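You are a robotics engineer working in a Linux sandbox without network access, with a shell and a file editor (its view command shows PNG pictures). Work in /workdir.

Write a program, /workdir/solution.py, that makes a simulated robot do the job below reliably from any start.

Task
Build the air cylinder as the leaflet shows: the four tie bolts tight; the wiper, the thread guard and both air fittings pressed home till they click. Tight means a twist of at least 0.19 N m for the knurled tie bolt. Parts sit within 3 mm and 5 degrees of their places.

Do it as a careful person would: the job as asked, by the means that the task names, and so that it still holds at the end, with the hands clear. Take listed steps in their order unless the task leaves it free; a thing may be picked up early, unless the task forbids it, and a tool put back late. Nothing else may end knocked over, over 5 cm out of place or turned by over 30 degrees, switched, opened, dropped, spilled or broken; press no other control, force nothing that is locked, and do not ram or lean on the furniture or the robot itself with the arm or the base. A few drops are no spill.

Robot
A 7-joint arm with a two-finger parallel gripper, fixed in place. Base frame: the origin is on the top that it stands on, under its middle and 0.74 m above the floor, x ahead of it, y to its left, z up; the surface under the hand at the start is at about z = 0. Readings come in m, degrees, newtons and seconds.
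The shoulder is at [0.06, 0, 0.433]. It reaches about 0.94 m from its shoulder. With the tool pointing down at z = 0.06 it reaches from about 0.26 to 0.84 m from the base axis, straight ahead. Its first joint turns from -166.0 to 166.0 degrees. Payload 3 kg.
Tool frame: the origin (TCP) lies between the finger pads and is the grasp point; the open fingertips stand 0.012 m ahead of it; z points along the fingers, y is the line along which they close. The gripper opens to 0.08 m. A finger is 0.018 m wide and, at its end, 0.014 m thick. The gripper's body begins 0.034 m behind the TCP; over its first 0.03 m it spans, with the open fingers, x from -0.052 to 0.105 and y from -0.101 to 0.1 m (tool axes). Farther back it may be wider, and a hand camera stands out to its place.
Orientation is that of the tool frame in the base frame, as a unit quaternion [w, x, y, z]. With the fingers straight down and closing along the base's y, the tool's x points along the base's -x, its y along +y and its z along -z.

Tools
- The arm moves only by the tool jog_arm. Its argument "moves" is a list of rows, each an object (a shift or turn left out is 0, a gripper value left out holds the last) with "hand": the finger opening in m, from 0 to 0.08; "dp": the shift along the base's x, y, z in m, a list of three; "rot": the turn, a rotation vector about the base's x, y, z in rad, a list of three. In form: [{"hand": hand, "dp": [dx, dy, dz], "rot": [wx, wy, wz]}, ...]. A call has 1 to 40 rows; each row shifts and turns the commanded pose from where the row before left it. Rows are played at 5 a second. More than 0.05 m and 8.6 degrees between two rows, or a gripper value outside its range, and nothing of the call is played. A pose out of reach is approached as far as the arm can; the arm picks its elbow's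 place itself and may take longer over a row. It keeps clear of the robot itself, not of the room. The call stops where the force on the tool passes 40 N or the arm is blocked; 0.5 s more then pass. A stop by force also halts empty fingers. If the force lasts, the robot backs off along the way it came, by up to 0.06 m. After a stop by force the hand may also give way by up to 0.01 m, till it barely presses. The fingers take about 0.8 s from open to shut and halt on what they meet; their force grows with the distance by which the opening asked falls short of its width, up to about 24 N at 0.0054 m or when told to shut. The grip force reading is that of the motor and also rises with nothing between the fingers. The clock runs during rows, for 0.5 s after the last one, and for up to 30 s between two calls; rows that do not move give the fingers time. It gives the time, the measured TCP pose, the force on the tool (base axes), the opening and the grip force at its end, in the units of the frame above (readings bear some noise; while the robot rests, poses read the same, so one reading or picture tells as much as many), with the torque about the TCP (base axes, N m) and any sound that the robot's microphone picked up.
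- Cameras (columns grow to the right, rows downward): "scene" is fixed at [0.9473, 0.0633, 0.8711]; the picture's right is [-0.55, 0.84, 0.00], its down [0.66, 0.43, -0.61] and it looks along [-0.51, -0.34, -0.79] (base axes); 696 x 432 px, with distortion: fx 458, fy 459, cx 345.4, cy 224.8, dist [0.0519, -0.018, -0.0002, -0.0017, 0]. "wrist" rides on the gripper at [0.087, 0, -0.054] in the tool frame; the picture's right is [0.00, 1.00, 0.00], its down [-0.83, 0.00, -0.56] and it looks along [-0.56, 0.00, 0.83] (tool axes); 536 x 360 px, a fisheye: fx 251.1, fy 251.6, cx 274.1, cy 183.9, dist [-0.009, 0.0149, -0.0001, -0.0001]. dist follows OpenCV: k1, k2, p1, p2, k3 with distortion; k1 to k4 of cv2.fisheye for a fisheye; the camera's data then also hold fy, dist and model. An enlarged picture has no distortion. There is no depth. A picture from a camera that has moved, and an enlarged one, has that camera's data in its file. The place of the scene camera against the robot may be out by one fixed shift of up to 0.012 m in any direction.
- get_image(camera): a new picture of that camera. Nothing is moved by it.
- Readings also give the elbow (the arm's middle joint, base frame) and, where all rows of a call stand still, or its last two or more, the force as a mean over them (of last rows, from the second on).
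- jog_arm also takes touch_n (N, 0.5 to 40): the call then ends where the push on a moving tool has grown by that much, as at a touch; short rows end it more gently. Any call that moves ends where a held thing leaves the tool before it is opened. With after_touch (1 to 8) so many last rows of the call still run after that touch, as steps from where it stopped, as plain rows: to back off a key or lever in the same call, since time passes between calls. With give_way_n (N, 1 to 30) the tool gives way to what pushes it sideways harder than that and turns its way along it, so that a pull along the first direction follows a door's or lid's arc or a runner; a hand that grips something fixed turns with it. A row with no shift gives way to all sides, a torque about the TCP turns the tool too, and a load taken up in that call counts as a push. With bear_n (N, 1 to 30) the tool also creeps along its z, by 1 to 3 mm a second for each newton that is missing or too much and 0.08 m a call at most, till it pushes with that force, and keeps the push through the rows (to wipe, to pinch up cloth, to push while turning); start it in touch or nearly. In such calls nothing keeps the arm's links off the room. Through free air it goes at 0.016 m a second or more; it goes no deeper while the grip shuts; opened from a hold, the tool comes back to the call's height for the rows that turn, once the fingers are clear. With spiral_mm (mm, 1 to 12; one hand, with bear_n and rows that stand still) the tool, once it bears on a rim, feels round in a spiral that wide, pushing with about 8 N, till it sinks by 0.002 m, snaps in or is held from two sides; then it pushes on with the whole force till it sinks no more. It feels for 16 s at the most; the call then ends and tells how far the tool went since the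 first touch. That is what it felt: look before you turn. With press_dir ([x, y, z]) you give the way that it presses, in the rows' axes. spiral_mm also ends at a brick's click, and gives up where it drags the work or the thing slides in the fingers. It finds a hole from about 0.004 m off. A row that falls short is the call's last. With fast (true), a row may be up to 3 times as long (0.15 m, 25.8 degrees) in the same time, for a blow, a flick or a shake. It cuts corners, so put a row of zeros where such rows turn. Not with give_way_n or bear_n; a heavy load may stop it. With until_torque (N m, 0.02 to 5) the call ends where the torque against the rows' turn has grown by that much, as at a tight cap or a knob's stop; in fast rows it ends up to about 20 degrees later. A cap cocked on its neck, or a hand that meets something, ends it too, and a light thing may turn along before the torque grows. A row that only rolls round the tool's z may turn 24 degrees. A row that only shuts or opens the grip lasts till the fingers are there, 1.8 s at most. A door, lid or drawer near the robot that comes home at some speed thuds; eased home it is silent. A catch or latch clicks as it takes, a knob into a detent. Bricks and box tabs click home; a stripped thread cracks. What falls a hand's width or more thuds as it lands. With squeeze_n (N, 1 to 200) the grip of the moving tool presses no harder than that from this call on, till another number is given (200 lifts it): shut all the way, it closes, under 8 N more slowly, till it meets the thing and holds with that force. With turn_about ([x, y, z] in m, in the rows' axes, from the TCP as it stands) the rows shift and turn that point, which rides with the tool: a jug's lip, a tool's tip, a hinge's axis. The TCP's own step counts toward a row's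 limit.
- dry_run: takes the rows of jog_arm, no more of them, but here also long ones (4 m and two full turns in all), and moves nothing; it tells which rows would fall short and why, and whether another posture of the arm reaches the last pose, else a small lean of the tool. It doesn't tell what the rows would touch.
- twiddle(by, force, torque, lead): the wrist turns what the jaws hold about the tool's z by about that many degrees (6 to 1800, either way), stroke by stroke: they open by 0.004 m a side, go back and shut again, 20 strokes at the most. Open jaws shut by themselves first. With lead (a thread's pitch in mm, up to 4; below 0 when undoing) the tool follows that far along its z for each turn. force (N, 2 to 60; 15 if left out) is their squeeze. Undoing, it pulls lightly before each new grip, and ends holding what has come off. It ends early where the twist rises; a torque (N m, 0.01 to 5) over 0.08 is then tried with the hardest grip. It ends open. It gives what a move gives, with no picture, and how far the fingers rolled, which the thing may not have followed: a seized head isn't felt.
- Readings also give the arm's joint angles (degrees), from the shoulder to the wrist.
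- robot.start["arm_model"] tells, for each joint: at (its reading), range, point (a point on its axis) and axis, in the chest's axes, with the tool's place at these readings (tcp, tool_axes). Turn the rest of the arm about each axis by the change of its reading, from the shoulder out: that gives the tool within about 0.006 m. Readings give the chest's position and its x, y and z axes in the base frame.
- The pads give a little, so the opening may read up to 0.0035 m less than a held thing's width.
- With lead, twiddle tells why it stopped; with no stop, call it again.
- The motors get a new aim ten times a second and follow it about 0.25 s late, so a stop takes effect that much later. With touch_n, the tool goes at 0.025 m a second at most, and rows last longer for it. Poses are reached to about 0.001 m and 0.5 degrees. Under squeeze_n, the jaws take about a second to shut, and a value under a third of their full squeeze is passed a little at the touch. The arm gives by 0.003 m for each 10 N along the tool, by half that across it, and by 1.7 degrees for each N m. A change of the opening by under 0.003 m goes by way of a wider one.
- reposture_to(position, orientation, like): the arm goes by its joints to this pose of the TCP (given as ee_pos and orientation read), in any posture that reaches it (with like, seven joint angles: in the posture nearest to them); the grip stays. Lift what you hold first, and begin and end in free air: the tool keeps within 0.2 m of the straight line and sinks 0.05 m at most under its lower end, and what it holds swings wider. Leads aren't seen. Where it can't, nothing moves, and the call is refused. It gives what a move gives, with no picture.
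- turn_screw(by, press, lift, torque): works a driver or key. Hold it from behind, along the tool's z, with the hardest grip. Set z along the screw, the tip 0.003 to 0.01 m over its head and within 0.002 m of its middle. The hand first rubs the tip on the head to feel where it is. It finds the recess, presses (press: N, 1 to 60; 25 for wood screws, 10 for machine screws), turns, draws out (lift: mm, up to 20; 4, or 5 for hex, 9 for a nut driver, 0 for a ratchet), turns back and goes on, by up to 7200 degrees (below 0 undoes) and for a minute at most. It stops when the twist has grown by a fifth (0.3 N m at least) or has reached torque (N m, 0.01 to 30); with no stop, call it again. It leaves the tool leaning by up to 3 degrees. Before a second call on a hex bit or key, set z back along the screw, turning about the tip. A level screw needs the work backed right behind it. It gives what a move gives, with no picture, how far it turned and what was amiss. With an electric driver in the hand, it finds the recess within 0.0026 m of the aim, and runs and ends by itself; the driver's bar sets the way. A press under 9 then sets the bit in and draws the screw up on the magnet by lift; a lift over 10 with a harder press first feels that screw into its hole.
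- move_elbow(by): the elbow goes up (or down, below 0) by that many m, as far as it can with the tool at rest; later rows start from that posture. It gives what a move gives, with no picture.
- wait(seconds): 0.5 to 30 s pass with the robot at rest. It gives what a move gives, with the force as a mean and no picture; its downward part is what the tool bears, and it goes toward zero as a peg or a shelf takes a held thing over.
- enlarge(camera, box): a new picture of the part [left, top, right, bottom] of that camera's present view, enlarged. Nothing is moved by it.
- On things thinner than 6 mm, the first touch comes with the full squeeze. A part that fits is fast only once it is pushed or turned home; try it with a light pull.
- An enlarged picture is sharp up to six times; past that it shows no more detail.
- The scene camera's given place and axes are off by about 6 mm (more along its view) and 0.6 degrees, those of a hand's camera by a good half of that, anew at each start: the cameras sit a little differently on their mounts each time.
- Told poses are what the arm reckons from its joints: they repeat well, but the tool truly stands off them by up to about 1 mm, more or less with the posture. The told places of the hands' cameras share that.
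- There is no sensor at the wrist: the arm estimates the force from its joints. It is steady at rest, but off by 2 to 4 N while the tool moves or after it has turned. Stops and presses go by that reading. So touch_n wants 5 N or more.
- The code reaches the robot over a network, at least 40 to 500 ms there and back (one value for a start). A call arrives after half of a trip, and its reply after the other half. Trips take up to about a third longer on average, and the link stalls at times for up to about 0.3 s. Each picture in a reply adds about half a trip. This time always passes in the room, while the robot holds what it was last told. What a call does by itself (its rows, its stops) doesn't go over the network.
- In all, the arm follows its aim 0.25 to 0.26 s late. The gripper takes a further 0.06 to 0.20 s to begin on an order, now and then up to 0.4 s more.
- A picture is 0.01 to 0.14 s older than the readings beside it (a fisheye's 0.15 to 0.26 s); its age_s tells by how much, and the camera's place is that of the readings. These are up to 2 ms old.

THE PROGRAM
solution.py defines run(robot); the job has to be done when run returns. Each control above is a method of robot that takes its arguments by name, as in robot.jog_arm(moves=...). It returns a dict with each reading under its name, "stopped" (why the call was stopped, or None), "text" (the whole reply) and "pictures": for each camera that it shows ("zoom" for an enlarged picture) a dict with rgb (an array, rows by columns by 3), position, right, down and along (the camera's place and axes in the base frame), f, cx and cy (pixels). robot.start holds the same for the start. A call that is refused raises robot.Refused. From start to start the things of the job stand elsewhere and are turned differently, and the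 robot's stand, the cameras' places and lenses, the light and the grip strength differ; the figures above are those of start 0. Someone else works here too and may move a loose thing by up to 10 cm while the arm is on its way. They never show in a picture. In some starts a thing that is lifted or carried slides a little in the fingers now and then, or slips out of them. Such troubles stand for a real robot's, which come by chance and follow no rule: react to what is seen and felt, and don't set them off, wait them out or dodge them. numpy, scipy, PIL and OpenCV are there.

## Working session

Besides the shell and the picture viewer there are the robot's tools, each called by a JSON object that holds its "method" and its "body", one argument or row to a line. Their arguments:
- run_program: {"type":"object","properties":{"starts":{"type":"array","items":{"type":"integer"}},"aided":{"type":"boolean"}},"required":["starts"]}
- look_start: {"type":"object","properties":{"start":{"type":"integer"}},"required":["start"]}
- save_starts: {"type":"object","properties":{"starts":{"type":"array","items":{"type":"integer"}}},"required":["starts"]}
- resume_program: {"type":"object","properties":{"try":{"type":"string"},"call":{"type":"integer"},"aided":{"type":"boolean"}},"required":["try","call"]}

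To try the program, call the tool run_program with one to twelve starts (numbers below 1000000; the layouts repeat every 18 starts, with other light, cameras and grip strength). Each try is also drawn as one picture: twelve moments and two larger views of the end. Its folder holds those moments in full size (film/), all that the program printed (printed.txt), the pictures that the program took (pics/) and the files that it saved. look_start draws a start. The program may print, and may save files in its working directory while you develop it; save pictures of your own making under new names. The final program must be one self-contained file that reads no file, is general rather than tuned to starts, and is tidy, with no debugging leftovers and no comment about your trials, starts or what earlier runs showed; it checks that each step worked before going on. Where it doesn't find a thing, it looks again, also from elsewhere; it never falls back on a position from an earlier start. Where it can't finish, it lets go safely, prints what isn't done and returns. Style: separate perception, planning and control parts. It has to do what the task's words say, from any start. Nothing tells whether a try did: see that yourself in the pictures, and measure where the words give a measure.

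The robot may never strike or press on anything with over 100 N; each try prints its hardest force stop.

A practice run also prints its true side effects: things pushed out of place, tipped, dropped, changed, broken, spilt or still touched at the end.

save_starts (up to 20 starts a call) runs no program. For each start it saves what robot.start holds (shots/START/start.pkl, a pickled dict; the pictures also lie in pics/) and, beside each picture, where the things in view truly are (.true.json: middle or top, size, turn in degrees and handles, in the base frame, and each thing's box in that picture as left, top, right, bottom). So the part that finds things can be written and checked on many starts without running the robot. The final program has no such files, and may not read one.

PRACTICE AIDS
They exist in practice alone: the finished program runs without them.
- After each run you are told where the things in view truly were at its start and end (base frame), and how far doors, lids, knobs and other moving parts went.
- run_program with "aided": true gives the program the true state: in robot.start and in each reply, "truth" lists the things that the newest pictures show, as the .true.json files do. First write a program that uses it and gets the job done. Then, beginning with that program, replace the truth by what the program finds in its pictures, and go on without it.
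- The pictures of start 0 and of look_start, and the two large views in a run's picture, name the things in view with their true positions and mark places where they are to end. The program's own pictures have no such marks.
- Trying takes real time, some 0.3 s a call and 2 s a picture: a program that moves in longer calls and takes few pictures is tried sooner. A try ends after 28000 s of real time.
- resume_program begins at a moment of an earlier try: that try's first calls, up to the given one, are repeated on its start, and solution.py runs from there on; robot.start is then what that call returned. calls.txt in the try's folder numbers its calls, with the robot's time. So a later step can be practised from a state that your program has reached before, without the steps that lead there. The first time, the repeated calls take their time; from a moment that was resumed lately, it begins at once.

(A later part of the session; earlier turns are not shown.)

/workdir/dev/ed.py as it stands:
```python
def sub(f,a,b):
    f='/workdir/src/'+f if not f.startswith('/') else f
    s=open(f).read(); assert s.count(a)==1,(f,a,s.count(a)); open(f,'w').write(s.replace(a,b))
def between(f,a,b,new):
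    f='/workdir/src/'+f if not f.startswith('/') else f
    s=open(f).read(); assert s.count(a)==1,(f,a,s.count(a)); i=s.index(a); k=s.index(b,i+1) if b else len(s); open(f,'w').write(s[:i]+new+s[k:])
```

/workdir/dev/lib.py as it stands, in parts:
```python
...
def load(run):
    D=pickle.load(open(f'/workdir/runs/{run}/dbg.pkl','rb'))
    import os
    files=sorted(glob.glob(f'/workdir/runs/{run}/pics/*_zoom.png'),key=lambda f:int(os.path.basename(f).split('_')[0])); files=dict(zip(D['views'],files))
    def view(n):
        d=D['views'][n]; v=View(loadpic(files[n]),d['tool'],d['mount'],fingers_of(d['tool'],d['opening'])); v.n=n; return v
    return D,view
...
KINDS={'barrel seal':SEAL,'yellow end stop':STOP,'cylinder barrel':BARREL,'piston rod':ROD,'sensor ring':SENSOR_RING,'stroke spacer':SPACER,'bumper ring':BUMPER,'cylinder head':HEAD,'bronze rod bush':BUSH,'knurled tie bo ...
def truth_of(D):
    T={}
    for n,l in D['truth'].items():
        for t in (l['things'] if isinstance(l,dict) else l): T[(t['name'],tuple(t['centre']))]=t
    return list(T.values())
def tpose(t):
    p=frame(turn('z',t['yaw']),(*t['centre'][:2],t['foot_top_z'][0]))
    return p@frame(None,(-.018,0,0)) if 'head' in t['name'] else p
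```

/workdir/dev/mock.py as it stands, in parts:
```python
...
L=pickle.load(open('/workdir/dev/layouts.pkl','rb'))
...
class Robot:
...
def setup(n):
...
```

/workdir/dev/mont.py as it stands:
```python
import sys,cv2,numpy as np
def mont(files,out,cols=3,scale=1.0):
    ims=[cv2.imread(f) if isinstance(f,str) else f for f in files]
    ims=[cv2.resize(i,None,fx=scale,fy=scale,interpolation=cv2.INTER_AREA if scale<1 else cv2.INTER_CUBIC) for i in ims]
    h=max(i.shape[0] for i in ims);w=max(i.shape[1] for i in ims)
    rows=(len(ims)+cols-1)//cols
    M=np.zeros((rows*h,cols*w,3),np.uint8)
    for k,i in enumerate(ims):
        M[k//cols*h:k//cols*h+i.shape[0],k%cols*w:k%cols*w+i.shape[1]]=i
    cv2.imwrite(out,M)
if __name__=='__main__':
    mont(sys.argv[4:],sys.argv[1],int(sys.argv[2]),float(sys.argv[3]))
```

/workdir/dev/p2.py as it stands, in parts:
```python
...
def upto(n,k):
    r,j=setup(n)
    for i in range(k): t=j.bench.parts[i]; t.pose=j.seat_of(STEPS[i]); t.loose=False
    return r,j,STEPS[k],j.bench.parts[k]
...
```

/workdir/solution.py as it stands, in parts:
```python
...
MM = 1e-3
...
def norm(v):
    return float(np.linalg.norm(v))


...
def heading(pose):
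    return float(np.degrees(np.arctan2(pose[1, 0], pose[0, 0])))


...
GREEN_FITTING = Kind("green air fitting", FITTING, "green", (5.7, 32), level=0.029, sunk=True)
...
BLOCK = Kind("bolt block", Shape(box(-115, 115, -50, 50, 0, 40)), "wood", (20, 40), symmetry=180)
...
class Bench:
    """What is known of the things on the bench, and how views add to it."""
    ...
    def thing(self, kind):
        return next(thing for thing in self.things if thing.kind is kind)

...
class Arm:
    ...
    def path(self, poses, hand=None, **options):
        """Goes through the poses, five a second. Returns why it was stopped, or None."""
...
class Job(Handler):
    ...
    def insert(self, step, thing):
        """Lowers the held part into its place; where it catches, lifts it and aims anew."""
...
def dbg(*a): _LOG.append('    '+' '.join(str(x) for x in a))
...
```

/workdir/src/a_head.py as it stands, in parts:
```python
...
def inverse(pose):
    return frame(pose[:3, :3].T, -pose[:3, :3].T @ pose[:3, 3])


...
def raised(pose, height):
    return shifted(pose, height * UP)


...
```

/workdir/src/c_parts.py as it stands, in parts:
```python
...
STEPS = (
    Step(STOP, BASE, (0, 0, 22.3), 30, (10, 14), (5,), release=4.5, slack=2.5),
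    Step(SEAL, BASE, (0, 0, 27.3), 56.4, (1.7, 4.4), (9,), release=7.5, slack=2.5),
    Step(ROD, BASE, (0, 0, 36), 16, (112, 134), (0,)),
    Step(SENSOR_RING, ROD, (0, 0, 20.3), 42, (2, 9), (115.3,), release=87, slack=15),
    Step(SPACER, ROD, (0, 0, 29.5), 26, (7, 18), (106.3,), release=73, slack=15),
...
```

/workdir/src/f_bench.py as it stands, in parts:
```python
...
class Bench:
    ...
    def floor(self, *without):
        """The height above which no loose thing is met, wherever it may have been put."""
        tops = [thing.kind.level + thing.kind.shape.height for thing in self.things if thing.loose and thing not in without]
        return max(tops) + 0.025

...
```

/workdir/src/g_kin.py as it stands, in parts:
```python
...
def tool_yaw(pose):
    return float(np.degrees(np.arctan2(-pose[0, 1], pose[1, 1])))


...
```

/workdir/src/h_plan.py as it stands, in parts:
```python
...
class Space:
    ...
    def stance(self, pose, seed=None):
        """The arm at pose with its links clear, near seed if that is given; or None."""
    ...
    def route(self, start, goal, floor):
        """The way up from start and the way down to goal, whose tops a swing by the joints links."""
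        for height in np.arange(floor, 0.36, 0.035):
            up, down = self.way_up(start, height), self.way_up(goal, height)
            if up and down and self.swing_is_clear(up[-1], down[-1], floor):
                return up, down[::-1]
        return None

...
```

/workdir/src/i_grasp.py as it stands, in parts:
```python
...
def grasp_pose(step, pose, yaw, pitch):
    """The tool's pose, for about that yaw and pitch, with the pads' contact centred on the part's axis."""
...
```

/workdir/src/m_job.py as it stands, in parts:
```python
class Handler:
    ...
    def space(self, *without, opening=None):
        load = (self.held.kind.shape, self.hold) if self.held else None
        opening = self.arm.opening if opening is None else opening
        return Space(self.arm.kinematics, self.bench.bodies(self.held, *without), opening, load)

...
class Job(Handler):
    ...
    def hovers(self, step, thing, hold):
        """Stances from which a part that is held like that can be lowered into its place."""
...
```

```bash
cd /workdir && cat dev/dbg.py dev/res.py dev/mock.py dev/lib.py dev/ed.py dev/lg.sh dev/sum.sh dev/mk.sh dev/p2.py; ls runs; ls runs/011_start4
```

```text
# ---------------- development wrapper ----------------
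import pickle as _pickle, traceback as _tb
_STD={'clock','ee_pos','orientation','contact_force','mean force','moment','opening','grip_force','joint angles','elbow',"joints allow a turn about the tool's z of",'chest position','chest axes'}
_LOG=[]; _VIEWS={}; _N=[0]; _FITS=[]; _MISC={}
np.set_printoptions(suppress=True,linewidth=200,precision=2)
def dbg(*a): _LOG.append('    '+' '.join(str(x) for x in a))
class _Spy:
    def __init__(s,r): s._r=r; s.start=r.start; s.Refused=r.Refused
    def __getattr__(s,name):
        f=getattr(s._r,name)
        def call(**kw):
            _N[0]+=1
            try: r=f(**kw)
            except s.Refused as e:
                _LOG.append(f'{_N[0]} {name} REFUSED {e}'); raise
            o={k:v for k,v in kw.items() if k not in('moves','position','orientation','like','camera')}
            if 'moves' in kw:
                o['n']=len(kw['moves']); o['dp']=(sum(np.array(m.get('dp',[0,0,0.])) for m in kw['moves'])*1000).round(1).tolist()
                for m in kw['moves']:
                    if 'hand' in m: o['hand']=round(m['hand']*1000,1)
            line=f'{_N[0]} {name} '+' '.join(f'{k}={v}' for k,v in o.items())
            if 'ee_pos' in r:
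                line+=f" -> t={r['clock']} p={(np.array(r['ee_pos'])*1000).round(1).tolist()} F={r['contact_force']} w={r['opening']*1000:.1f} g={r['grip_force']}"
                ex=[l for l in r['text'].splitlines() if l.split(':')[0] not in _STD and not l.startswith('truth')]
                if r.get('stopped'): line+=f" STOPPED<{r['stopped']}>"
                if ex: line+=' | '+' | '.join(ex)
            if 'truth' in r: _MISC.setdefault('truth',{})[_N[0]]=r['truth']
            _LOG.append(line); return r
        return call
_take=Camera.take
def _t(s,*a,**k):
    v=_take(s,*a,**k); v.n=_N[0]; _VIEWS[v.n]=dict(tool=v.tool,mount=s.mount,opening=a[1]); _MISC['mount']=s.mount; return v
Camera.take=_t
_refine=refine
_NAMES={id(v.shape):k for k,v in list(globals().items()) if isinstance(v,Kind)}
def refine(views,shape,pose,*a,**k):
    f=_refine(views,shape,pose,*a,**k); _FITS.append((views[0].n,_NAMES.get(id(shape)),f.pose,f.support,f.share)); return f
_run=run
def run(robot):
    try: _run(_Spy(robot))
    except Exception: print(_tb.format_exc()[-1500:]); _LOG.append(_tb.format_exc())
    finally:
        open('log.txt','w').write('\n'.join(_LOG)+'\n'); _pickle.dump(dict(views=_VIEWS,fits=_FITS,**_MISC),open('dbg.pkl','wb'))
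def _snap(j):
    return dict(n=_N[0],things=[(t.pose,t.support,t.loose) for t in j.bench.things],colour=j.bench.table_colour,
                camera={k:v for k,v in j.camera.__dict__.items() if k!='robot'},kin=dict(j.arm.kinematics.__dict__),
                arm={k:v for k,v in j.arm.__dict__.items() if k not in('robot','kinematics','reply')})
def _restore(robot,S):
    j=Job.__new__(Job); j.bench=Bench(); j.held=j.hold=None
    for t,(p,s,l) in zip(j.bench.things,S['things']): t.pose,t.support,t.loose=p,s,l
    j.bench.table_colour=S['colour']
    j.camera=Camera.__new__(Camera); j.camera.__dict__.update(S['camera'],robot=robot)
    j.arm=Arm.__new__(Arm); j.arm.__dict__.update(S['arm'],robot=robot,kinematics=Kinematics.__new__(Kinematics)); j.arm.kinematics.__dict__.update(S['kin'])
    _N[0]=S['n']; return j
_do=Job.do
def _d(j,i):
    dbg('=====',STEPS[i].kind.name,i); _MISC.setdefault('snap',{})[i]=_pickle.dumps(_snap(j)); _do(j,i)
Job.do=_d
# res.py RUN index [last] [extra.py]: builds a solution.py that resumes at that step; prints the call number
import sys,pickle,subprocess,base64
run,i=sys.argv[1],int(sys.argv[2]); last=int(sys.argv[3]) if len(sys.argv)>3 else 16
S=pickle.load(open(f'/workdir/runs/{run}/dbg.pkl','rb'))['snap'][i]
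subprocess.run(['/workdir/dev/mk.sh'])
open('/workdir/solution.py','a').write(f'''
import base64 as _b64
_S=_pickle.loads(_b64.b64decode({base64.b64encode(S)!r}))
def _run(robot):
    j=_restore(robot,_S)
    for i in range({i},{last}+1): j.do(i)
'''+''.join(open(f).read() for f in sys.argv[4:]))
print('call',pickle.loads(S)['n'])
# kinematic mock: runs the job's logic and planner on the saved layouts, with perception stubbed
import sys; sys.path.insert(0,'/workdir/dev')
from lib import *
import lib
L=pickle.load(open('/workdir/dev/layouts.pkl','rb'))
LOG=[]
lib.dbg=lambda *a: LOG.append(a)
class Robot:
    class Refused(Exception): pass
    def __init__(s,n):
        s.start=pickle.load(open(f'/workdir/shots/{n}/start.pkl','rb')); s.k=Kinematics(s.start); s.p=tool_of(s.start); s.q=np.array(s.start['joint angles']); s.w=.08; s.n=0
    def rep(s,st=None,text='',**k):
        s.n+=1
        return dict(ee_pos=s.p[:3,3].copy(),orientation=np.roll(Rotation.from_matrix(s.p[:3,:3]).as_quat(),1),opening=s.w,stopped=st,text=text,contact_force=[0,0,0],**{'joint angles':s.q,'mean force':[0,0,0]},**k)
    def wait(s,seconds): return s.rep()
    def reposture_to(s,position,orientation,like):
        s.p=tool_of(dict(ee_pos=position,orientation=orientation)); s.q=np.array(like); return s.rep()
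    def twiddle(s,by,torque,lead): s.w=.0377; return s.rep('the twist at the wrist rose to the torque asked for',**{'fingers rolled':10.})
    def jog_arm(s,moves,**o):
        assert len(moves)<=40; st=None; j=s.job
        for m in moves:
            assert norm(m.get('dp',0))<=.05 and norm(m.get('rot',0))<.15,m
            s.p=nudged(s.p,np.r_[m.get('dp',[0,0,0]),m.get('rot',[0,0,0])])
            if 'hand' in m: s.w=m['hand'] or s.step.width*MM
        text=''
        if j.held and 'touch_n' in o:
            d=(s.p@j.hold-j.seat_of(s.step))[:3,3]
            if norm(d[:2])<.01 and d[2]<0: s.p=raised(s.p,-d[2]); st="touch on the row's line"; text='heard: click'*s.step.clicks
        q=s.k.solve(s.p,s.q,0,0)
        if q is None: print('UNREACHABLE',s.step.kind.name,s.p[:3,3])
        else: s.q=q
        return s.rep(st,text)
class V:
    def __init__(s,tool): s.tool=tool
Camera.take=lambda s,tool,*a: V(tool)
Bench.notice=lambda *a,**k: None
Bench.fit=lambda s,v,t,p,r=0: Fit(p,.8,1)
lib.refine=lambda v,s,p,*a,**k: Fit(p,.8,1)
lib.slide=lambda v,s,p,*a,**k: Fit(p,.8,1)
lib.fit_held=lambda v,s,h,*a,**k: Fit(v.tool@h,.8,1)
lib.fit_thread=lambda v,p: p
def setup(n):
    r=Robot(n); j=r.job=Job(r); b=j.bench; b.set_base(L[n]['base']); b.set_leaflet(L[n]['leaflet']); r.step=STEPS[0]
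    for t in L[n]['things']:
        th=next((x for x in b.parts if x.kind is KINDS.get(t['name']) and x.pose is None),None)
        if th: th.pose,th.support=tpose(t),.8
    P=np.array([t.pose[:3,3] for t in b.parts if t.kind is BOLT]); c=P.mean(0); x=unit((P[0]-c)*(1,1,0)); y=np.cross(UP,x); g=b.thing(GREEN_FITTING).pose
    if (g[:3,3]-c)@y<0: x,y=-x,-y
    b.thing(BLOCK).pose=frame(np.c_[x,y,UP],(c+.06*y/2)*(1,1,0))
    ye=b.thing(YELLOW_FITTING); ye.pose=shifted(g,-2*x*((g[:3,3]-c)@x)); ye.support=.8
    b.thing(SEAL_REST).pose=at_height(b.thing(SEAL).pose,0)
    return r,j
if __name__=='__main__':
  for n in map(int,sys.argv[1:]):
    r,j=setup(n); t0=time.time(); out=[]
    for i,st in enumerate(STEPS):
        r.step=st; LOG.clear()
        try: j.do(i)
        except Setback as e: print('  FAIL',st.kind.name,e); j.held=None; j.arm.gripping=False; j.bench.parts[i].pose=j.seat_of(st); j.bench.parts[i].loose=False
        out.append('/'.join(str(round(a[-1])) for a in LOG if a[0]=='close look'))
    print(n,' '.join(out),'calls',r.n,'cpu %.0f'%(time.time()-t0),flush=True)
import sys,glob,pickle,json,time
sys.path.insert(0,'/workdir/dev')
from mont import mont
import base as B
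for f in sorted(glob.glob('/workdir/src/*.py')): exec(compile(open(f).read(),f,'exec'))
np.set_printoptions(suppress=True,linewidth=200,precision=4)
def told(p):
    U,_,V=np.linalg.svd(np.array([p['right'],p['down'],p['along']],float).T)
    return frame(U@V,p['position'])
def overlay(view,items,scale=2,flip=True):
    im=(255*(np.clip(view.rgb[...,::-1],0,255)/255.)**.75).astype(np.uint8)
    im=cv2.resize(im,None,fx=scale,fy=scale,interpolation=cv2.INTER_CUBIC)
    for it in items:
        shape,pose=it[:2]
        t=Trace(view,shape,pose,it[2] if len(it)>2 else (),100)
        if not len(t.points): continue
        _,px,_=t.lay_out(pose)
        for (u,v),w in zip((px+.5)*scale-.5,t.weights):
            cv2.circle(im,(int(round(u)),int(round(v))),1,(0,0,255) if w>.5 else (0,255,255),-1)
    return np.ascontiguousarray(im[::-1,::-1]) if flip else im
def loadpic(path):
    p=json.load(open(path[:-4]+'.json')); p['rgb']=cv2.imread(path)[...,::-1]; return p
def tune(mk,P,obs,freedom,steps=(.4,.2,.1),keys=None,rounds=1,pivot=(0,0,0)):
    """obs: list of [view,pose]; coordinate scan of the dims"""
    def score(S):
        tot=w=0
        for v,p in obs:
            t=Trace(v,S,p,(),150)
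            if len(t.points)<5: continue
            tot+=t.match(p,1.0)[3]@t.weights; w+=t.weights.sum()
        return tot/w
    P=dict(P)
    for st in steps:
        for k in (keys or P):
            c=[P[k]+st*i for i in range(-3,4)]; sc=[]
            for x in c:
                try: sc.append(score(mk({**P,k:x})))
                except Exception as e: sc.append(0)
            P[k]=round(c[int(np.argmax(sc))],2)
        S=mk(P)
        for o in obs: o[1]=refine([o[0]],S,o[1],freedom,pivot=pivot).pose
        print(st,round(score(S),3),P,flush=True)
    return P
def load(run):
    D=pickle.load(open(f'/workdir/runs/{run}/dbg.pkl','rb'))
    import os
    files=sorted(glob.glob(f'/workdir/runs/{run}/pics/*_zoom.png'),key=lambda f:int(os.path.basename(f).split('_')[0])); files=dict(zip(D['views'],files))
    def view(n):
        d=D['views'][n]; v=View(loadpic(files[n]),d['tool'],d['mount'],fingers_of(d['tool'],d['opening'])); v.n=n; return v
    return D,view
def label(im,t): cv2.putText(im,str(t),(4,20),0,.6,(0,0,0),4); cv2.putText(im,str(t),(4,20),0,.6,(255,255,255),1); return im
KINDS={'barrel seal':SEAL,'yellow end stop':STOP,'cylinder barrel':BARREL,'piston rod':ROD,'sensor ring':SENSOR_RING,'stroke spacer':SPACER,'bumper ring':BUMPER,'cylinder head':HEAD,'bronze rod bush':BUSH,'knurled tie bolt':BOLT,'rod wiper':WIPER,'red thread guard':GUARD,'green air fitting':GREEN_FITTING,'yellow air fitting':YELLOW_FITTING}
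def truth_of(D):
    T={}
    for n,l in D['truth'].items():
        for t in (l['things'] if isinstance(l,dict) else l): T[(t['name'],tuple(t['centre']))]=t
    return list(T.values())
def tpose(t):
    p=frame(turn('z',t['yaw']),(*t['centre'][:2],t['foot_top_z'][0]))
    return p@frame(None,(-.018,0,0)) if 'head' in t['name'] else p
def sub(f,a,b):
    f='/workdir/src/'+f if not f.startswith('/') else f
    s=open(f).read(); assert s.count(a)==1,(f,a,s.count(a)); open(f,'w').write(s.replace(a,b))
def between(f,a,b,new):
    f='/workdir/src/'+f if not f.startswith('/') else f
    s=open(f).read(); assert s.count(a)==1,(f,a,s.count(a)); i=s.index(a); k=s.index(b,i+1) if b else len(s); open(f,'w').write(s[:i]+new+s[k:])
#!/bin/sh
# usage: lg.sh run from to
sed -n "/===== $2/,/===== $3/p" /workdir/runs/$1/log.txt | grep -v -e ' enlarge ' -e ' wait ' | sed -e 's/; the commanded pose[^|]*//g; s/stopped in row [0-9]*: the force on the tool changed by as much as was asked/TOUCH/g; s/ (the readings are from after the stop)//g; s/jog_arm/jog/; s/reposture_to /swing/; s/, /,/g; s/\(\.[0-9][0-9]\)[0-9]\+/\1/g; s/ STOPPED<[^>]*>/ !/; s/ t=[0-9.]*//; s/ g=[-0-9.]*//' | cut -c1-${4:-260}
#!/bin/sh
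grep -v '^[0-9]' /workdir/runs/$1/log.txt | sed 's/\(\.[0-9][0-9]\)[0-9]\+/\1/g; s/  */ /g; s/\[ /[/g; s/ \]/]/g' | sed -n "/${2:-.}/,/${3:-zzz}/p" | tr '\n' ';' | sed 's/=====/\n/g'; echo
#!/bin/sh
cd /workdir && cat src/*.py "$@" dev/dbg.py > solution.py && python3 -B -c "import solution" && echo built
from mock import *
def upto(n,k):
    r,j=setup(n)
    for i in range(k): t=j.bench.parts[i]; t.pose=j.seat_of(STEPS[i]); t.loose=False
    return r,j,STEPS[k],j.bench.parts[k]
def who(j,pose,opening,*wo,fingers=True):
    return sorted((round(Space(j.arm.kinematics,[t.body],opening).hand_gap(pose,fingers)/MM,1),t.kind.name) for t in j.bench.things if t.pose is not None and t not in wo)[:2]
if __name__=='__main__':
  for k,ps in ((16,(25,30,33,37,41,45,50,-60,-70,-80)),(6,(-38,-43,-48,-52,-56,-65,45,55)),(15,(0,20,42,-48)),(12,(0,20,42,-43)),(13,(0,42,-43)),(7,(0,42,-43)),(0,(0,20,42,-43)),(3,(0,42,-43))):
    r,j,st,th=upto(0,k); print(st.kind.name)
    for p in ps:
        seat=raised(j.seat_of(st),st.release*MM); sp=Space(j.arm.kinematics,j.bench.bodies(*[t for t in j.bench.things if t.loose]),st.width*MM+.007)
        G=[(sp.hand_gap(grasp_pose(st,seat,y,p),False)/MM,y) for y in range(0,360,15)]; g,y=max(G)
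        print('  ',p,'best %.1f'%g,'n ok',sum(a>1.5 for a,_ in G),'with fingers',sum(sp.hand_gap(grasp_pose(st,seat,y,p))>0 for y in range(0,360,15)),who(j,grasp_pose(st,seat,y,p),st.width*MM,th,fingers=False)[0], 'load gap',)
  for n in (1,4):
    r,j,st,th=upto(n,5); print(th.pose[:3,3],apply(inverse(j.bench.base.pose),th.pose[:3,3]))
    sp=j.space(th,opening=opening_for(st)); G=list(itertools.islice(grasps(sp,st,th.pose,j.arm.joints),40)); print([(round(tool_pitch(g.pose)),round(tool_yaw(g.pose)),standoff(j.space(opening=opening_for(st)),sp,th,g) is not None) for g in G])
002_start1
003_start0
004_start1
005_start0
006_start0
006_start18
006_start36
007_start0
007_start18
007_start36
007_start54
008_start1
008_start4
008_start5
008_start8
009_start0
009_start3
010_start2
011_start0
011_start1
011_start10
011_start11
011_start13
011_start14
011_start15
011_start17
011_start2
011_start4
011_start6
011_start7
calls.txt
dbg.pkl
film
film.png
log.txt
pics
printed.txt
solution.py
```

```bash
cd /workdir && dev/lg.sh 011_start4 "rod wiper" zzz 330
```

```text
    ===== rod wiper 13
452 jog n=2 dp=[0.0,0.0,0.0] hand=58.0 -> p=[330.1,380.6,209.9] F=[-0.2,-0.2,-0.8] w=58.1
453 jog n=4 dp=[0.0,0.0,98.4] -> p=[330.8,380.2,308.3] F=[-0.2,0.0,0.0] w=58.1
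454 swing -> p=[259.9,8.8,310.8] F=[-0.5,-0.8,-2.3] w=58.1
457 jog n=8 dp=[-40.0,-1.9,-257.8] -> p=[219.6,7.4,53.3] F=[-0.5,-1.0,0.4] w=58.1
    close look 0.69 [ 0.69 -0.76  0.78] 0.0 pitch -38.0
459 jog n=2 dp=[-4.7,-0.8,-6.1] -> p=[215.6,6.1,47.8] F=[0.5,-1.1,-0.3] w=58.1
460 jog touch_n=8 n=2 dp=[-21.4,0.0,-27.4] -> p=[205.3,6.3,34.8] F=[0.3,-0.9,-0.1] w=58.1 | out of reach,approached as far as the arm can: row 1 (row 1: the arm would meet the robot's body; short by 0.01 m and 0.0 degrees)
461 jog n=9 dp=[69.9,3.1,276.2] -> p=[275.0,9.6,311.0] F=[-0.1,0.3,0.4] w=58.1
462 swing -> p=[260.3,8.7,310.9] F=[0.8,-0.6,1.0] w=58.1
465 jog n=8 dp=[-40.0,-1.7,-257.0] -> p=[220.7,6.8,54.2] F=[0.4,0.7,0.6] w=58.1
    close look 0.70 [0.37 0.21 0.16] 0.0 pitch -38.0
467 jog n=2 dp=[-5.0,0.2,-6.7] -> p=[215.5,6.6,47.7] F=[-0.8,1.5,1.0] w=58.1
468 jog touch_n=8 n=2 dp=[-21.4,0.0,-27.4] -> p=[204.6,7.4,33.8] F=[1.4,-1.8,-1.5] w=58.1 | out of reach,approached as far as the arm can: row 1 (row 1: the arm would meet the robot's body; short by 0.01 m and 0.0 degrees)
469 jog n=9 dp=[69.9,3.6,277.2] -> p=[274.6,11.1,311.3] F=[0.0,-2.1,-2.3] w=58.1
470 swing -> p=[261.4,8.4,311.0] F=[1.0,-2.1,-2.7] w=58.1
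473 jog n=8 dp=[-40.0,-1.7,-256.8] -> p=[220.5,7.3,54.4] F=[0.7,-1.8,-0.8] w=58.1
    close look 0.69 [-0.3   0.2   0.07] 0.0 pitch -38.0
475 jog n=2 dp=[-5.6,0.2,-6.8] -> p=[215.3,7.5,47.1] F=[0.9,-1.2,-0.9] w=58.1
476 jog touch_n=8 n=2 dp=[-21.4,0.0,-27.4] -> p=[204.9,7.1,33.7] F=[0.8,-0.8,-0.6] w=58.1 | out of reach,approached as far as the arm can: row 1 (row 1: the arm would meet the robot's body; short by 0.01 m and 0.0 degrees)
    ===== red thread guard 14
477 jog n=2 dp=[0.0,0.0,16.0] -> p=[204.9,7.1,33.7] F=[0.9,-1.0,-0.5] w=58.1 | out of reach,approached as far as the arm can: row 1 (row 1: the arm would meet the robot's body; short by 0.01 m and 0.0 degrees)
478 jog n=2 dp=[0.0,0.0,0.0] hand=33.0 -> p=[204.9,7.1,33.7] F=[1.0,-0.9,-0.2] w=33.1
479 jog n=7 dp=[69.9,3.5,226.3] -> p=[274.6,10.4,259.6] F=[-0.9,0.1,-1.1] w=33.1
480 swing -> p=[150.1,567.2,202.5] F=[-0.1,-1.1,0.0] w=33.1
483 jog n=5 dp=[0.0,0.0,-149.0] -> p=[151.1,567.2,54.0] F=[-0.2,1.9,0.4] w=33.1
    close look 0.71 [ 0.14 -1.    0.37] 0.0 pitch -0.0
485 jog n=2 dp=[0.1,-1.0,-6.8] -> p=[150.1,566.3,47.2] F=[-0.1,1.2,0.8] w=33.1
486 jog touch_n=8 n=2 dp=[0.0,0.0,-28.8] -> p=[150.5,566.5,18.4] F=[-0.6,-0.1,0.8] w=33.1
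487 jog n=2 dp=[0.0,0.0,0.0] hand=0.0 -> p=[150.5,566.5,18.3] F=[-0.6,-0.2,0.8] w=17.9
488 jog n=2 dp=[0.0,0.0,8.0] -> p=[150.4,566.6,26.1] F=[0.0,-1.2,0.8] w=17.9
489 jog n=11 dp=[0.0,0.0,217.6] -> p=[150.7,566.3,244.2] F=[-1.9,-2.0,0.3] w=17.9
490 swing -> p=[330.4,381.0,244.0] F=[-0.1,-0.3,1.2] w=17.9
491 jog n=3 dp=[0.0,0.0,-25.3] -> p=[330.4,380.5,218.9] F=[0.5,-0.6,-0.2] w=17.9
    hold 0.63 [ 0.89 -0.23 -0.53] 0.07
    mate 0.72 0.64 [ 0.17  0.04 -0.61] 0.30
494 jog n=2 dp=[0.6,0.8,-5.1] -> p=[330.7,381.0,213.9] F=[-0.6,-1.1,-0.7] w=17.9
495 jog touch_n=7 n=12 dp=[0.0,0.0,-29.1] -> p=[330.7,380.8,190.0] F=[-0.1,-0.7,1.0] w=17.9 STOPPED<TOUCH| heard: snap | TOUCH
    down [-0.39 -0.36  1.54]
496 jog touch_n=12 n=19 dp=[0.0,0.0,-18.0] -> p=[330.8,381.0,190.0] F=[-1.1,0.1,1.0] w=17.9 STOPPED<TOUCH| TOUCH
    pressed 12 [-0.11 -0.12  0.92] 0
497 jog touch_n=20 n=19 dp=[0.0,0.0,-18.0] -> p=[330.9,381.2,189.9] F=[0.3,-1.1,1.5] w=17.9 STOPPED<TOUCH| TOUCH
    pressed 20 [0.04 0.14 0.82] 0
498 jog touch_n=28 n=19 dp=[0.0,0.0,-18.0] -> p=[330.7,381.5,189.7] F=[-0.4,-0.5,2.0] w=17.9 STOPPED<TOUCH| TOUCH
    pressed 28 [-0.16  0.44  0.62] 0
499 jog touch_n=35 n=19 dp=[0.0,0.0,-18.0] -> p=[330.8,381.5,189.6] F=[-0.5,-0.2,4.0] w=17.9 STOPPED<TOUCH| TOUCH
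    pressed 35 [-0.02  0.53  0.52] 0
500 jog n=2 dp=[0.0,0.0,0.0] hand=25.0 -> p=[331.0,381.5,189.1] F=[-0.3,0.9,1.4] w=25.0
501 jog n=3 dp=[0.0,0.0,24.0] -> p=[331.4,381.1,213.3] F=[-2.9,0.0,0.8] w=25.0
    seated 0.65 1.0 [ 0.06 -0.3   0.69] 172.35 0.0
    ===== yellow air fitting 15
503 jog n=2 dp=[0.0,0.0,0.0] hand=31.0 -> p=[331.4,381.3,213.2] F=[-3.3,0.0,0.8] w=30.8
504 jog n=2 dp=[0.0,0.0,24.5] -> p=[331.0,381.0,237.9] F=[-2.3,-0.1,1.3] w=30.8
505 swing -> p=[414.1,43.9,238.2] F=[-1.4,-0.5,-0.4] w=30.8
508 jog n=5 dp=[0.0,0.0,-143.0] -> p=[414.4,44.2,95.4] F=[-0.8,0.3,1.1] w=30.8
    close look 0.68 [ 0.34 -0.    1.11] 0.0 pitch -0.0
510 jog n=2 dp=[0.3,-0.0,-6.3] -> p=[415.1,44.5,88.4] F=[-0.8,0.2,-0.9] w=30.8
511 jog touch_n=8 n=2 dp=[0.0,0.0,-29.6] -> p=[415.2,44.5,58.9] F=[-0.9,-0.8,2.2] w=30.8
512 jog n=2 dp=[0.0,0.0,0.0] hand=0.0 -> p=[415.2,44.5,59.1] F=[-0.9,-0.9,2.2] w=16.0
513 jog n=3 dp=[0.0,0.0,19.0] -> p=[414.8,44.5,78.0] F=[-1.1,-1.6,0.8] w=16.0
514 jog n=9 dp=[0.0,0.0,176.9] -> p=[414.5,45.0,255.3] F=[0.5,0.0,1.3] w=16.0
515 swing -> p=[330.1,319.4,255.0] F=[-0.9,-1.6,2.5] w=16.0
516 jog n=4 dp=[0.0,0.0,-63.8] -> p=[329.8,318.4,190.9] F=[0.5,-1.2,1.4] w=16.0
    hold 0.58 [ 0.1  -0.33 -0.  ] -0.44
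    mate 0.80 0.36 [ 0.52  0.17 -0.64] 0.35
519 jog n=2 dp=[0.7,0.5,-4.7] -> p=[330.8,319.0,186.4] F=[-0.5,-1.4,1.7] w=16.0
520 jog touch_n=7 n=12 dp=[0.0,0.0,-33.0] -> p=[330.9,318.9,158.4] F=[0.3,2.2,-1.0] w=16.0 STOPPED<TOUCH| heard: snap | TOUCH
    down [ 0.   -0.38  0.89]
521 jog touch_n=12 n=19 dp=[0.0,0.0,-18.0] -> p=[330.9,318.9,158.4] F=[-0.6,-0.5,-0.1] w=16.0 STOPPED<TOUCH| TOUCH
    pressed 12 [ 0.95 -0.25  0.25] 0
522 jog touch_n=20 n=19 dp=[0.0,0.0,-18.0] -> p=[331.0,318.9,158.4] F=[0.0,-0.3,0.5] w=16.0 STOPPED<TOUCH| TOUCH
    pressed 20 [ 1.05 -0.25  0.25] 0
523 jog touch_n=28 n=19 dp=[0.0,0.0,-18.0] -> p=[331.0,319.1,157.9] F=[-0.9,-0.1,-0.9] w=16.0 STOPPED<TOUCH| TOUCH
    pressed 28 [ 1.05  0.03 -0.26] 0
524 jog touch_n=35 n=19 dp=[0.0,0.0,-18.0] -> p=[330.8,319.3,157.2] F=[0.5,-0.6,-0.7] w=16.0 STOPPED<TOUCH| TOUCH
    pressed 35 [ 0.85  0.15 -0.95] 0
525 jog n=2 dp=[0.0,0.0,0.0] hand=23.0 -> p=[330.8,319.3,157.1] F=[0.7,-0.5,-1.0] w=23.0
526 jog n=3 dp=[0.0,0.0,40.0] -> p=[330.5,318.7,196.7] F=[1.1,-1.6,-0.6] w=23.0
    seated 0.69 0.91 [ 0.7  -0.17  0.15] 129.32 0.0
    ===== green air fitting 16
528 jog n=2 dp=[0.0,0.0,0.0] hand=31.0 -> p=[330.5,318.7,196.6] F=[0.9,-1.7,-0.5] w=30.8
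529 jog n=3 dp=[0.0,0.0,40.9] -> p=[331.0,319.2,237.7] F=[1.1,-1.2,-1.0] w=30.8
530 swing -> p=[427.7,168.6,266.7] F=[-0.4,-1.4,0.9] w=30.8
533 jog n=6 dp=[0.0,0.0,-180.1] -> p=[427.4,168.3,86.7] F=[0.3,-4.9,0.1] w=30.8
    close look 0.66 [1.73 0.74 0.28] 0.0 pitch 43.0
535 jog n=2 dp=[-3.7,-0.2,-5.7] -> p=[424.5,168.5,81.2] F=[-0.9,-3.8,0.8] w=30.8
536 jog touch_n=8 n=2 dp=[-21.8,-3.8,-23.7] -> p=[402.1,164.5,57.1] F=[-0.3,0.1,-1.3] w=30.8
537 jog n=2 dp=[0.0,0.0,0.0] hand=0.0 -> p=[402.2,164.5,57.2] F=[-0.3,0.2,-0.9] w=16.0
538 jog n=3 dp=[0.0,0.0,19.0] -> p=[401.9,164.5,76.1] F=[-0.3,2.0,-1.6] w=16.0
539 jog n=14 dp=[0.0,0.0,309.4] -> p=[402.1,164.3,385.7] F=[0.1,1.1,-0.9] w=16.0
540 swingREFUSED it found no way there; nothing moved
541 swing -> p=[381.6,322.9,247.7] F=[0.8,1.6,-1.6] w=16.0
542 swingREFUSED it found no way there; nothing moved
543 swing -> p=[354.2,425.7,264.7] F=[1.3,2.1,-2.9] w=16.0
544 swingREFUSED it found no way there; nothing moved
545 swing -> p=[317.0,491.7,308.1] F=[2.4,2.9,-2.1] w=16.0
546 swingREFUSED it found no way there; nothing moved
547 swing -> p=[285.5,526.6,342.1] F=[1.9,2.6,-2.3] w=16.0
548 swingREFUSED it found no way there; nothing moved
Traceback (most recent call last):
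  File "solution.py",line 1565,in run
    try: _run(_Spy(robot))
         ~~~~^^^^^^^^^^^^^
  File "solution.py",line 1587,in _run
    for i in range(17): j.do(i)
                        ~~~~^^^
  File "solution.py",line 1582,in _d
    dbg('=====',STEPS[i].kind.name,i); _MISC.setdefault('snap',{})[i]=_pickle.dumps(_snap(j)); _do(j,i)
                                                                                               ~~~^^^^^
  File "solution.py",line 1510,in do
    self.fit_part(step,thing)
    ~~~~~~~~~~~~~^^^^^^^^^^^^^
  File "solution.py",line 1456,in fit_part
    if not self.go_to(self.space(),self.hovers(step,thing,self.hold)):
           ~~~~~~~~~~^^^^^^^^^^^^^^^^^^^^^^^^^^^^^^^^^^^^^^^^^^^^^^^^^^^
  File "solution.py",line 1227,in go_to
    way = self.set_out(space,stances,floor)
  File "solution.py",line 1218,in set_out
    self.arm.swing(down[0])
    ~~~~~~~~~~~~~~^^^^^^^^^
  File "solution.py",line 1155,in swing
    self.swing(stance)
    ~~~~~~~~~~^^^^^^^^
  File "solution.py",line 1155,in swing
    self.swing(stance)
    ~~~~~~~~~~^^^^^^^^
  File "solution.py",line 1155,in swing
    self.swing(stance)
    ~~~~~~~~~~^^^^^^^^
  File "solution.py",line 1152,in swing
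    raise Setback(f"the arm found no way ({refusal})") from None
<run_path>.Setback: the arm found no way (it found no way there; nothing moved)
```

```bash
cd /workdir && grep -n "heard" runs/011_start*/log.txt | sed 's/\(.\{60\}\).*heard/\1 ... heard/' | head -40; grep twiddle runs/011_start4/log.txt | cut -c1-330
```

```text
runs/011_start0/log.txt:149:125 jog_arm n=2 dp=[0.0, 0.0, 0. ... heard: thud
runs/011_start4/log.txt:628:495 jog_arm touch_n=7 n=12 dp=[0 ... heard: snap | stopped in row 10: the force on the tool changed by as much as was asked; the commanded pose now lies on the row's line, as far along as the tool got
runs/011_start4/log.txt:663:520 jog_arm touch_n=7 n=12 dp=[0 ... heard: snap | stopped in row 10: the force on the tool changed by as much as was asked; the commanded pose now lies on the row's line, as far along as the tool got
306 twiddle by=1668.020725271149 torque=0.25 lead=1.0 -> t=622.2 p=[364.5, 346.3, 173.5] F=[2.3, -1.1, 0.0] w=37.8 g=0.1 | fingers rolled: 950.0 | strokes: 6
307 twiddle by=718.0207252711491 torque=0.25 lead=1.0 -> t=675.9 p=[364.3, 346.2, 171.2] F=[1.3, -0.9, 0.3] w=37.8 g=0.0 | fingers rolled: 718.0 | strokes: 5
316 twiddle by=1665.2666486733654 torque=0.25 lead=1.0 -> t=754.6 p=[296.1, 415.0, 173.5] F=[0.0, -1.1, -1.3] w=38.2 g=0.0 | fingers rolled: 940.0 | strokes: 6
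317 twiddle by=725.2666486733654 torque=0.25 lead=1.0 -> t=818.3 p=[296.5, 413.9, 171.9] F=[-0.1, -2.6, 0.4] w=37.8 g=0.2 | fingers rolled: 725.0 | strokes: 6
325 twiddle by=150.0 torque=0.25 lead=1.0 -> t=837.7 p=[363.9, 346.4, 170.2] F=[2.7, -1.0, -1.7] w=38.2 g=0.1 | fingers rolled: 150.0 | strokes: 2
333 twiddle by=150.0 torque=0.25 lead=1.0 -> t=865.5 p=[296.6, 413.8, 169.9] F=[2.4, 0.1, 0.2] w=38.6 g=0.0 | fingers rolled: 150.0 | strokes: 2
341 twiddle by=150.0 torque=0.25 lead=1.0 -> t=893.8 p=[364.6, 345.9, 169.9] F=[0.9, 0.3, 0.8] w=38.2 g=0.0 | fingers rolled: 150.0 | strokes: 2
350 twiddle by=150.0 torque=0.25 lead=1.0 -> t=922.6 p=[296.1, 414.5, 169.7] F=[0.7, -0.4, 0.3] w=38.6 g=0.1 | fingers rolled: 150.0 | strokes: 2
358 twiddle by=150.0 torque=0.25 lead=1.0 -> t=950.1 p=[364.4, 346.2, 169.4] F=[-2.1, 0.5, -1.3] w=38.2 g=0.1 | fingers rolled: 150.0 | strokes: 2
367 twiddle by=150.0 torque=0.25 lead=1.0 -> t=979.6 p=[296.5, 413.6, 169.2] F=[0.1, -1.5, 0.0] w=38.6 g=0.0 | fingers rolled: 150.0 | strokes: 2
375 twiddle by=150.0 torque=0.25 lead=1.0 -> t=1023.2 p=[364.6, 345.8, 169.8] F=[-0.2, 0.1, 0.0] w=38.6 g=0.0 STOPPED<the twist at the wrist rose to the torque asked for> | fingers rolled: 65.0 | strokes: 4 | stopped: the twist at the wrist rose to the torque asked for
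383 twiddle by=1800.0 torque=0.25 lead=1.0 -> t=1104.2 p=[296.4, 346.5, 172.9] F=[-1.2, 0.8, -1.4] w=38.2 g=0.0 | fingers rolled: 1030.0 | strokes: 7
384 twiddle by=1370.0 torque=0.25 lead=1.0 -> t=1170.8 p=[296.4, 346.6, 170.7] F=[-2.9, 0.5, 0.3] w=37.8 g=0.1 | fingers rolled: 900.0 | strokes: 6
385 twiddle by=470.0 torque=0.25 lead=1.0 -> t=1216.3 p=[296.3, 346.1, 169.8] F=[-2.1, -1.1, -1.5] w=37.4 g=0.0 STOPPED<the twist at the wrist rose to the torque asked for> | fingers rolled: 260.0 | strokes: 5 | stopped: the twist at the wrist rose to the torque asked for
393 twiddle by=1800.0 torque=0.25 lead=1.0 -> t=1294.5 p=[364.5, 414.0, 172.2] F=[0.0, 0.6, -0.6] w=38.2 g=0.1 | fingers rolled: 1040.0 | strokes: 7
394 twiddle by=1360.0 torque=0.25 lead=1.0 -> t=1359.0 p=[364.2, 415.1, 171.0] F=[1.5, 2.2, -2.2] w=37.8 g=0.0 | fingers rolled: 890.0 | strokes: 6
395 twiddle by=470.0 torque=0.25 lead=1.0 -> t=1405.8 p=[364.2, 414.0, 170.2] F=[0.7, 1.7, 0.8] w=37.4 g=0.1 STOPPED<the twist at the wrist rose to the torque asked for> | fingers rolled: 252.0 | strokes: 5 | stopped: the twist at the wrist rose to the torque asked for
403 twiddle by=1800.0 torque=0.25 lead=1.0 -> t=1484.6 p=[366.0, 346.7, 172.0] F=[-1.1, 0.5, 3.2] w=37.8 g=0.1 STOPPED<the twist at the wrist rose to the torque asked for> | fingers rolled: 464.0 | strokes: 8 | stopped: the twist at the wrist rose to the torque asked for
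411 twiddle by=1800.0 torque=0.25 lead=1.0 -> t=1540.6 p=[296.4, 414.1, 171.5] F=[-0.8, -1.5, -1.2] w=38.6 g=0.0 STOPPED<the twist at the wrist rose to the torque asked for> | fingers rolled: 404.0 | strokes: 5 | stopped: the twist at the wrist rose to the torque asked for
419 twiddle by=1800.0 torque=0.25 lead=1.0 -> t=1587.0 p=[295.9, 346.3, 171.8] F=[-0.1, -1.3, -2.0] w=37.8 g=0.1 STOPPED<the twist at the wrist rose to the torque asked for> | fingers rolled: 289.0 | strokes: 4 | stopped: the twist at the wrist rose to the torque asked for
427 twiddle by=1800.0 torque=0.25 lead=1.0 -> t=1666.8 p=[363.6, 414.5, 172.7] F=[-0.2, 2.7, -0.3] w=39.0 g=0.1 | fingers rolled: 472.0 | strokes: 7
428 twiddle by=1800.0 torque=0.25 lead=1.0 -> t=1718.7 p=[363.6, 414.2, 174.3] F=[-0.9, 0.6, 0.0] w=37.8 g=0.1 STOPPED<the twist at the wrist rose to the torque asked for> | fingers rolled: 324.0 | strokes: 6 | stopped: the twist at the wrist rose to the torque asked for
```

```bash
cd /workdir && tail -12 runs/011_start4/solution.py; grep -h -i "dry_run" runs/*/log.txt runs/*/printed.txt runs/*/calls.txt 2>/dev/null | head -5 | cut -c1-400
cat > dev/lay2.py <<'E'
import sys; sys.path.insert(0,'/workdir/dev')
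from lib import *
S={}
for f in sorted(glob.glob('/workdir/runs/0[1-9]*_start*/dbg.pkl')):
    run=f.split('/')[-2]
    if int(run[:3])<11: continue
    D=pickle.load(open(f,'rb'))
    if 0 not in D.get('snap',{}): continue
    n=int(run.split('start')[1])%18
    if n in S: continue
    s=pickle.loads(D['snap'][0]); S[n]=s
    b=Bench()
    for t,(p,su,l) in zip(b.things,s['things']): t.pose,t.support,t.loose=p,su,l
    err=[]
    for t in truth_of(D) if 'truth' in D else []:
        k=KINDS.get(t['name'])
        if k and abs(t['foot_top_z'][0]-k.level)<.003:
            e=min([norm(x.pose[:2,3]-tpose(t)[:2,3]) for x in b.parts if x.kind is k and x.pose is not None] or [9])
            err.append((round(e/MM,1),k.name))
    blk=b.thing(BLOCK).pose
    print(n,'base',(b.base.pose[:2,3]/MM).round(),round(heading(b.base.pose)),'worst',sorted(err)[-2:],'weak',[(t.kind.name,round(t.support,2)) for t in b.things if t.loose and t.support<.6],'block',(blk[:2,3]/MM).round(),round(heading(blk)),'green',(b.thing(GREEN_FITTING).pose[:2,3]/MM).round())
pickle.dump(S,open('/workdir/dev/snaps.pkl','wb'))
E
python3 dev/lay2.py
```

```text
    j.bench.table_colour=S['colour']
    j.camera=Camera.__new__(Camera); j.camera.__dict__.update(S['camera'],robot=robot)
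    j.arm=Arm.__new__(Arm); j.arm.__dict__.update(S['arm'],robot=robot,kinematics=Kinematics.__new__(Kinematics)); j.arm.kinematics.__dict__.update(S['kin'])
    _N[0]=S['n']; return j
_do=Job.do
def _d(j,i):
    dbg('=====',STEPS[i].kind.name,i); _MISC.setdefault('snap',{})[i]=_pickle.dumps(_snap(j)); _do(j,i)
Job.do=_d
def _run(robot):
    j=Job(robot); j.prepare(); _MISC['snap']={0:_pickle.dumps(_snap(j))}
    if min(norm(np.array(robot.start['ee_pos'])-p) for p in ([0.3822, -0.3333, 0.3419],[0.2765, 0.4148, 0.3568]))<.003:
        for i in range(17): j.do(i)
0 base [ 431. -331.] 90 worst [(3.4, 'tie bolt'), (3.5, 'tie bolt')] weak [('seal rest', np.float64(0.51))] block [ 166. -402.] 13 green [ 217. -360.]
1 base [329. 480.] -180 worst [(2.2, 'yellow end stop'), (2.4, 'tie bolt')] weak [('seal rest', np.float64(0.49))] block [354. 194.] 73 green [343. 260.]
10 base [503.  36.] 135 worst [(3.2, 'tie bolt'), (3.3, 'yellow end stop')] weak [] block [ 344. -155.] 58 green [351. -87.]
11 base [329. 281.] 180 worst [(2.3, 'tie bolt'), (3.9, 'piston rod')] weak [('seal rest', np.float64(0.52))] block [485.  40.] 90 green [454. 100.]
13 base [280. 330.] -180 worst [(2.2, 'tie bolt'), (2.4, 'tie bolt')] weak [('tie bolt', np.float64(0.59)), ('seal rest', np.float64(0.5))] block [383.  43.] 92 green [351. 101.]
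14 base [330. 280.] 180 worst [(1.6, 'tie bolt'), (3.2, 'cylinder barrel')] weak [('seal rest', np.float64(0.51))] block [361. -72.] 91 green [330. -12.]
15 base [331. 380.] 180 worst [(2.8, 'piston rod'), (3.1, 'tie bolt')] weak [('seal rest', np.float64(0.54))] block [442.  56.] 77 green [427. 122.]
17 base [431. -36.] 135 worst [(2.0, 'tie bolt'), (2.5, 'tie bolt')] weak [('seal rest', np.float64(0.54))] block [ 280. -368.] 27 green [ 321. -315.]
2 base [280. 280.] 180 worst [(2.6, 'tie bolt'), (3.7, 'piston rod')] weak [('tie bolt', np.float64(0.59))] block [398. -25.] 86 green [370.  36.]
4 base [330. 380.] 180 worst [(2.2, 'tie bolt'), (2.5, 'tie bolt')] weak [('seal rest', np.float64(0.51))] block [437. 108.] 98 green [398. 163.]
6 base [330. 180.] 180 worst [(1.9, 'tie bolt'), (3.1, 'tie bolt')] weak [('seal rest', 0.0)] block [ 465. -138.] 96 green [428. -83.]
7 base [330. 280.] 180 worst [(2.3, 'bronze rod bush'), (2.6, 'tie bolt')] weak [] block [467.  39.] 100 green [426.  93.]
```

```bash
cd /workdir && python3 - <<'E'
import sys; sys.path.insert(0,'dev')
from ed import *
between('/workdir/dev/mock.py','def setup(n):',"if __name__",'''def setup(n):
    r=Robot(n); j=r.job=Job(r); r.step=STEPS[0]
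    for t,(p,s,l) in zip(j.bench.things,L[n]['things']): t.pose,t.support,t.loose=p,s,l
    return r,j
''')
sub('/workdir/dev/mock.py','layouts.pkl','snaps.pkl')
E
cat > dev/g1.py <<'E'
from p2 import *
r,j,st,th=upto(4,16)
g=grasp_pose(st,th.pose,190,43); hold=inverse(g)@th.pose
j.held,j.hold=th,hold; j.arm.opening=.016
s0=j.space().stance(raised(g,.019)); print(s0.joints)
j.arm.aim=j.arm.pose=s0.pose; j.arm.joints=s0.joints
for h in j.hovers(st,th,hold):
    print('hover',h.pose[:3,3],tool_yaw(h.pose),h.joints.round())
    rt=j.space().route(s0,h,j.bench.floor(th))
    if rt:
        for w in rt: print([ (s.pose[:3,3].round(3),s.joints.round()) for s in w])
print(r.start['arm_model'])
E
cd dev && python3 g1.py; grep -n "joint" ../runs/011_start4/calls.txt | tail -2; tail -12 ../runs/011_start4/calls.txt | cut -c1-300
```

```text
[  20.221    38.2106    1.8997  124.8804    8.196    59.4899 -174.7335]
hover [0.2662 0.3803 0.0859] -0.20233377945594427 [138.  61. -45. 147.  26.  -5.  82.]
hover [0.2663 0.3798 0.0859] 14.797666220544038 [120.  55. -28. 147.  48. -28.  44.]
hover [0.2663 0.3809 0.0859] -15.202333779455929 [135.  56. -50. 143.  -3.  11. 113.]
{'at': [59.16, -7.95, 3.25, 139.62, 0.63, 48.29, 61.99], 'range': [[-164.0, 164.0], [-99.0, 99.0], [-164.0, 164.0], [6.0, 174.0], [-164.0, 164.0], [-33.0, 179.0], [-209.0, 119.0]], 'point': [[0.06, 0.0, 0.0], [0.06, 0.0, 0.0], [0.0376, -0.0375, 0.313], [0.0754, 0.0349, 0.3244], [0.2351, 0.3369, 0.1307], [0.2351, 0.3369, 0.1307], [0.2765, 0.4146, 0.0237]], 'axis': [[0.0, 0.0, 1.0], [-0.8586, 0.5126, 0.0], [-0.0709, -0.1188, 0.9904], [-0.886, 0.4636, -0.0078], [0.3509, 0.6593, -0.665], [-0.8826, 0.4701, 0.0004], [0.0, 0.0007, -1.0]], 'slides': [False, False, False, False, False, False, False], 'tcp': [0.2765, 0.4147, -0.0763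], 'tool_axes': [[-1.0, 0.0006, 0.0], [0.0006, 1.0, 0.0007], [0.0, 0.0007, -1.0]]}
532 1909.1 s enlarge
533 1911.5 s jog_arm
534 1912.1 s enlarge
535 1913.7 s jog_arm
536 1916.0 s jog_arm
537 1917.8 s jog_arm
538 1919.3 s jog_arm
539 1927.3 s jog_arm
540 1931.9 s reposture_to
541 1935.1 s reposture_to
542 1937.3 s reposture_to
543 1939.3 s reposture_to
```

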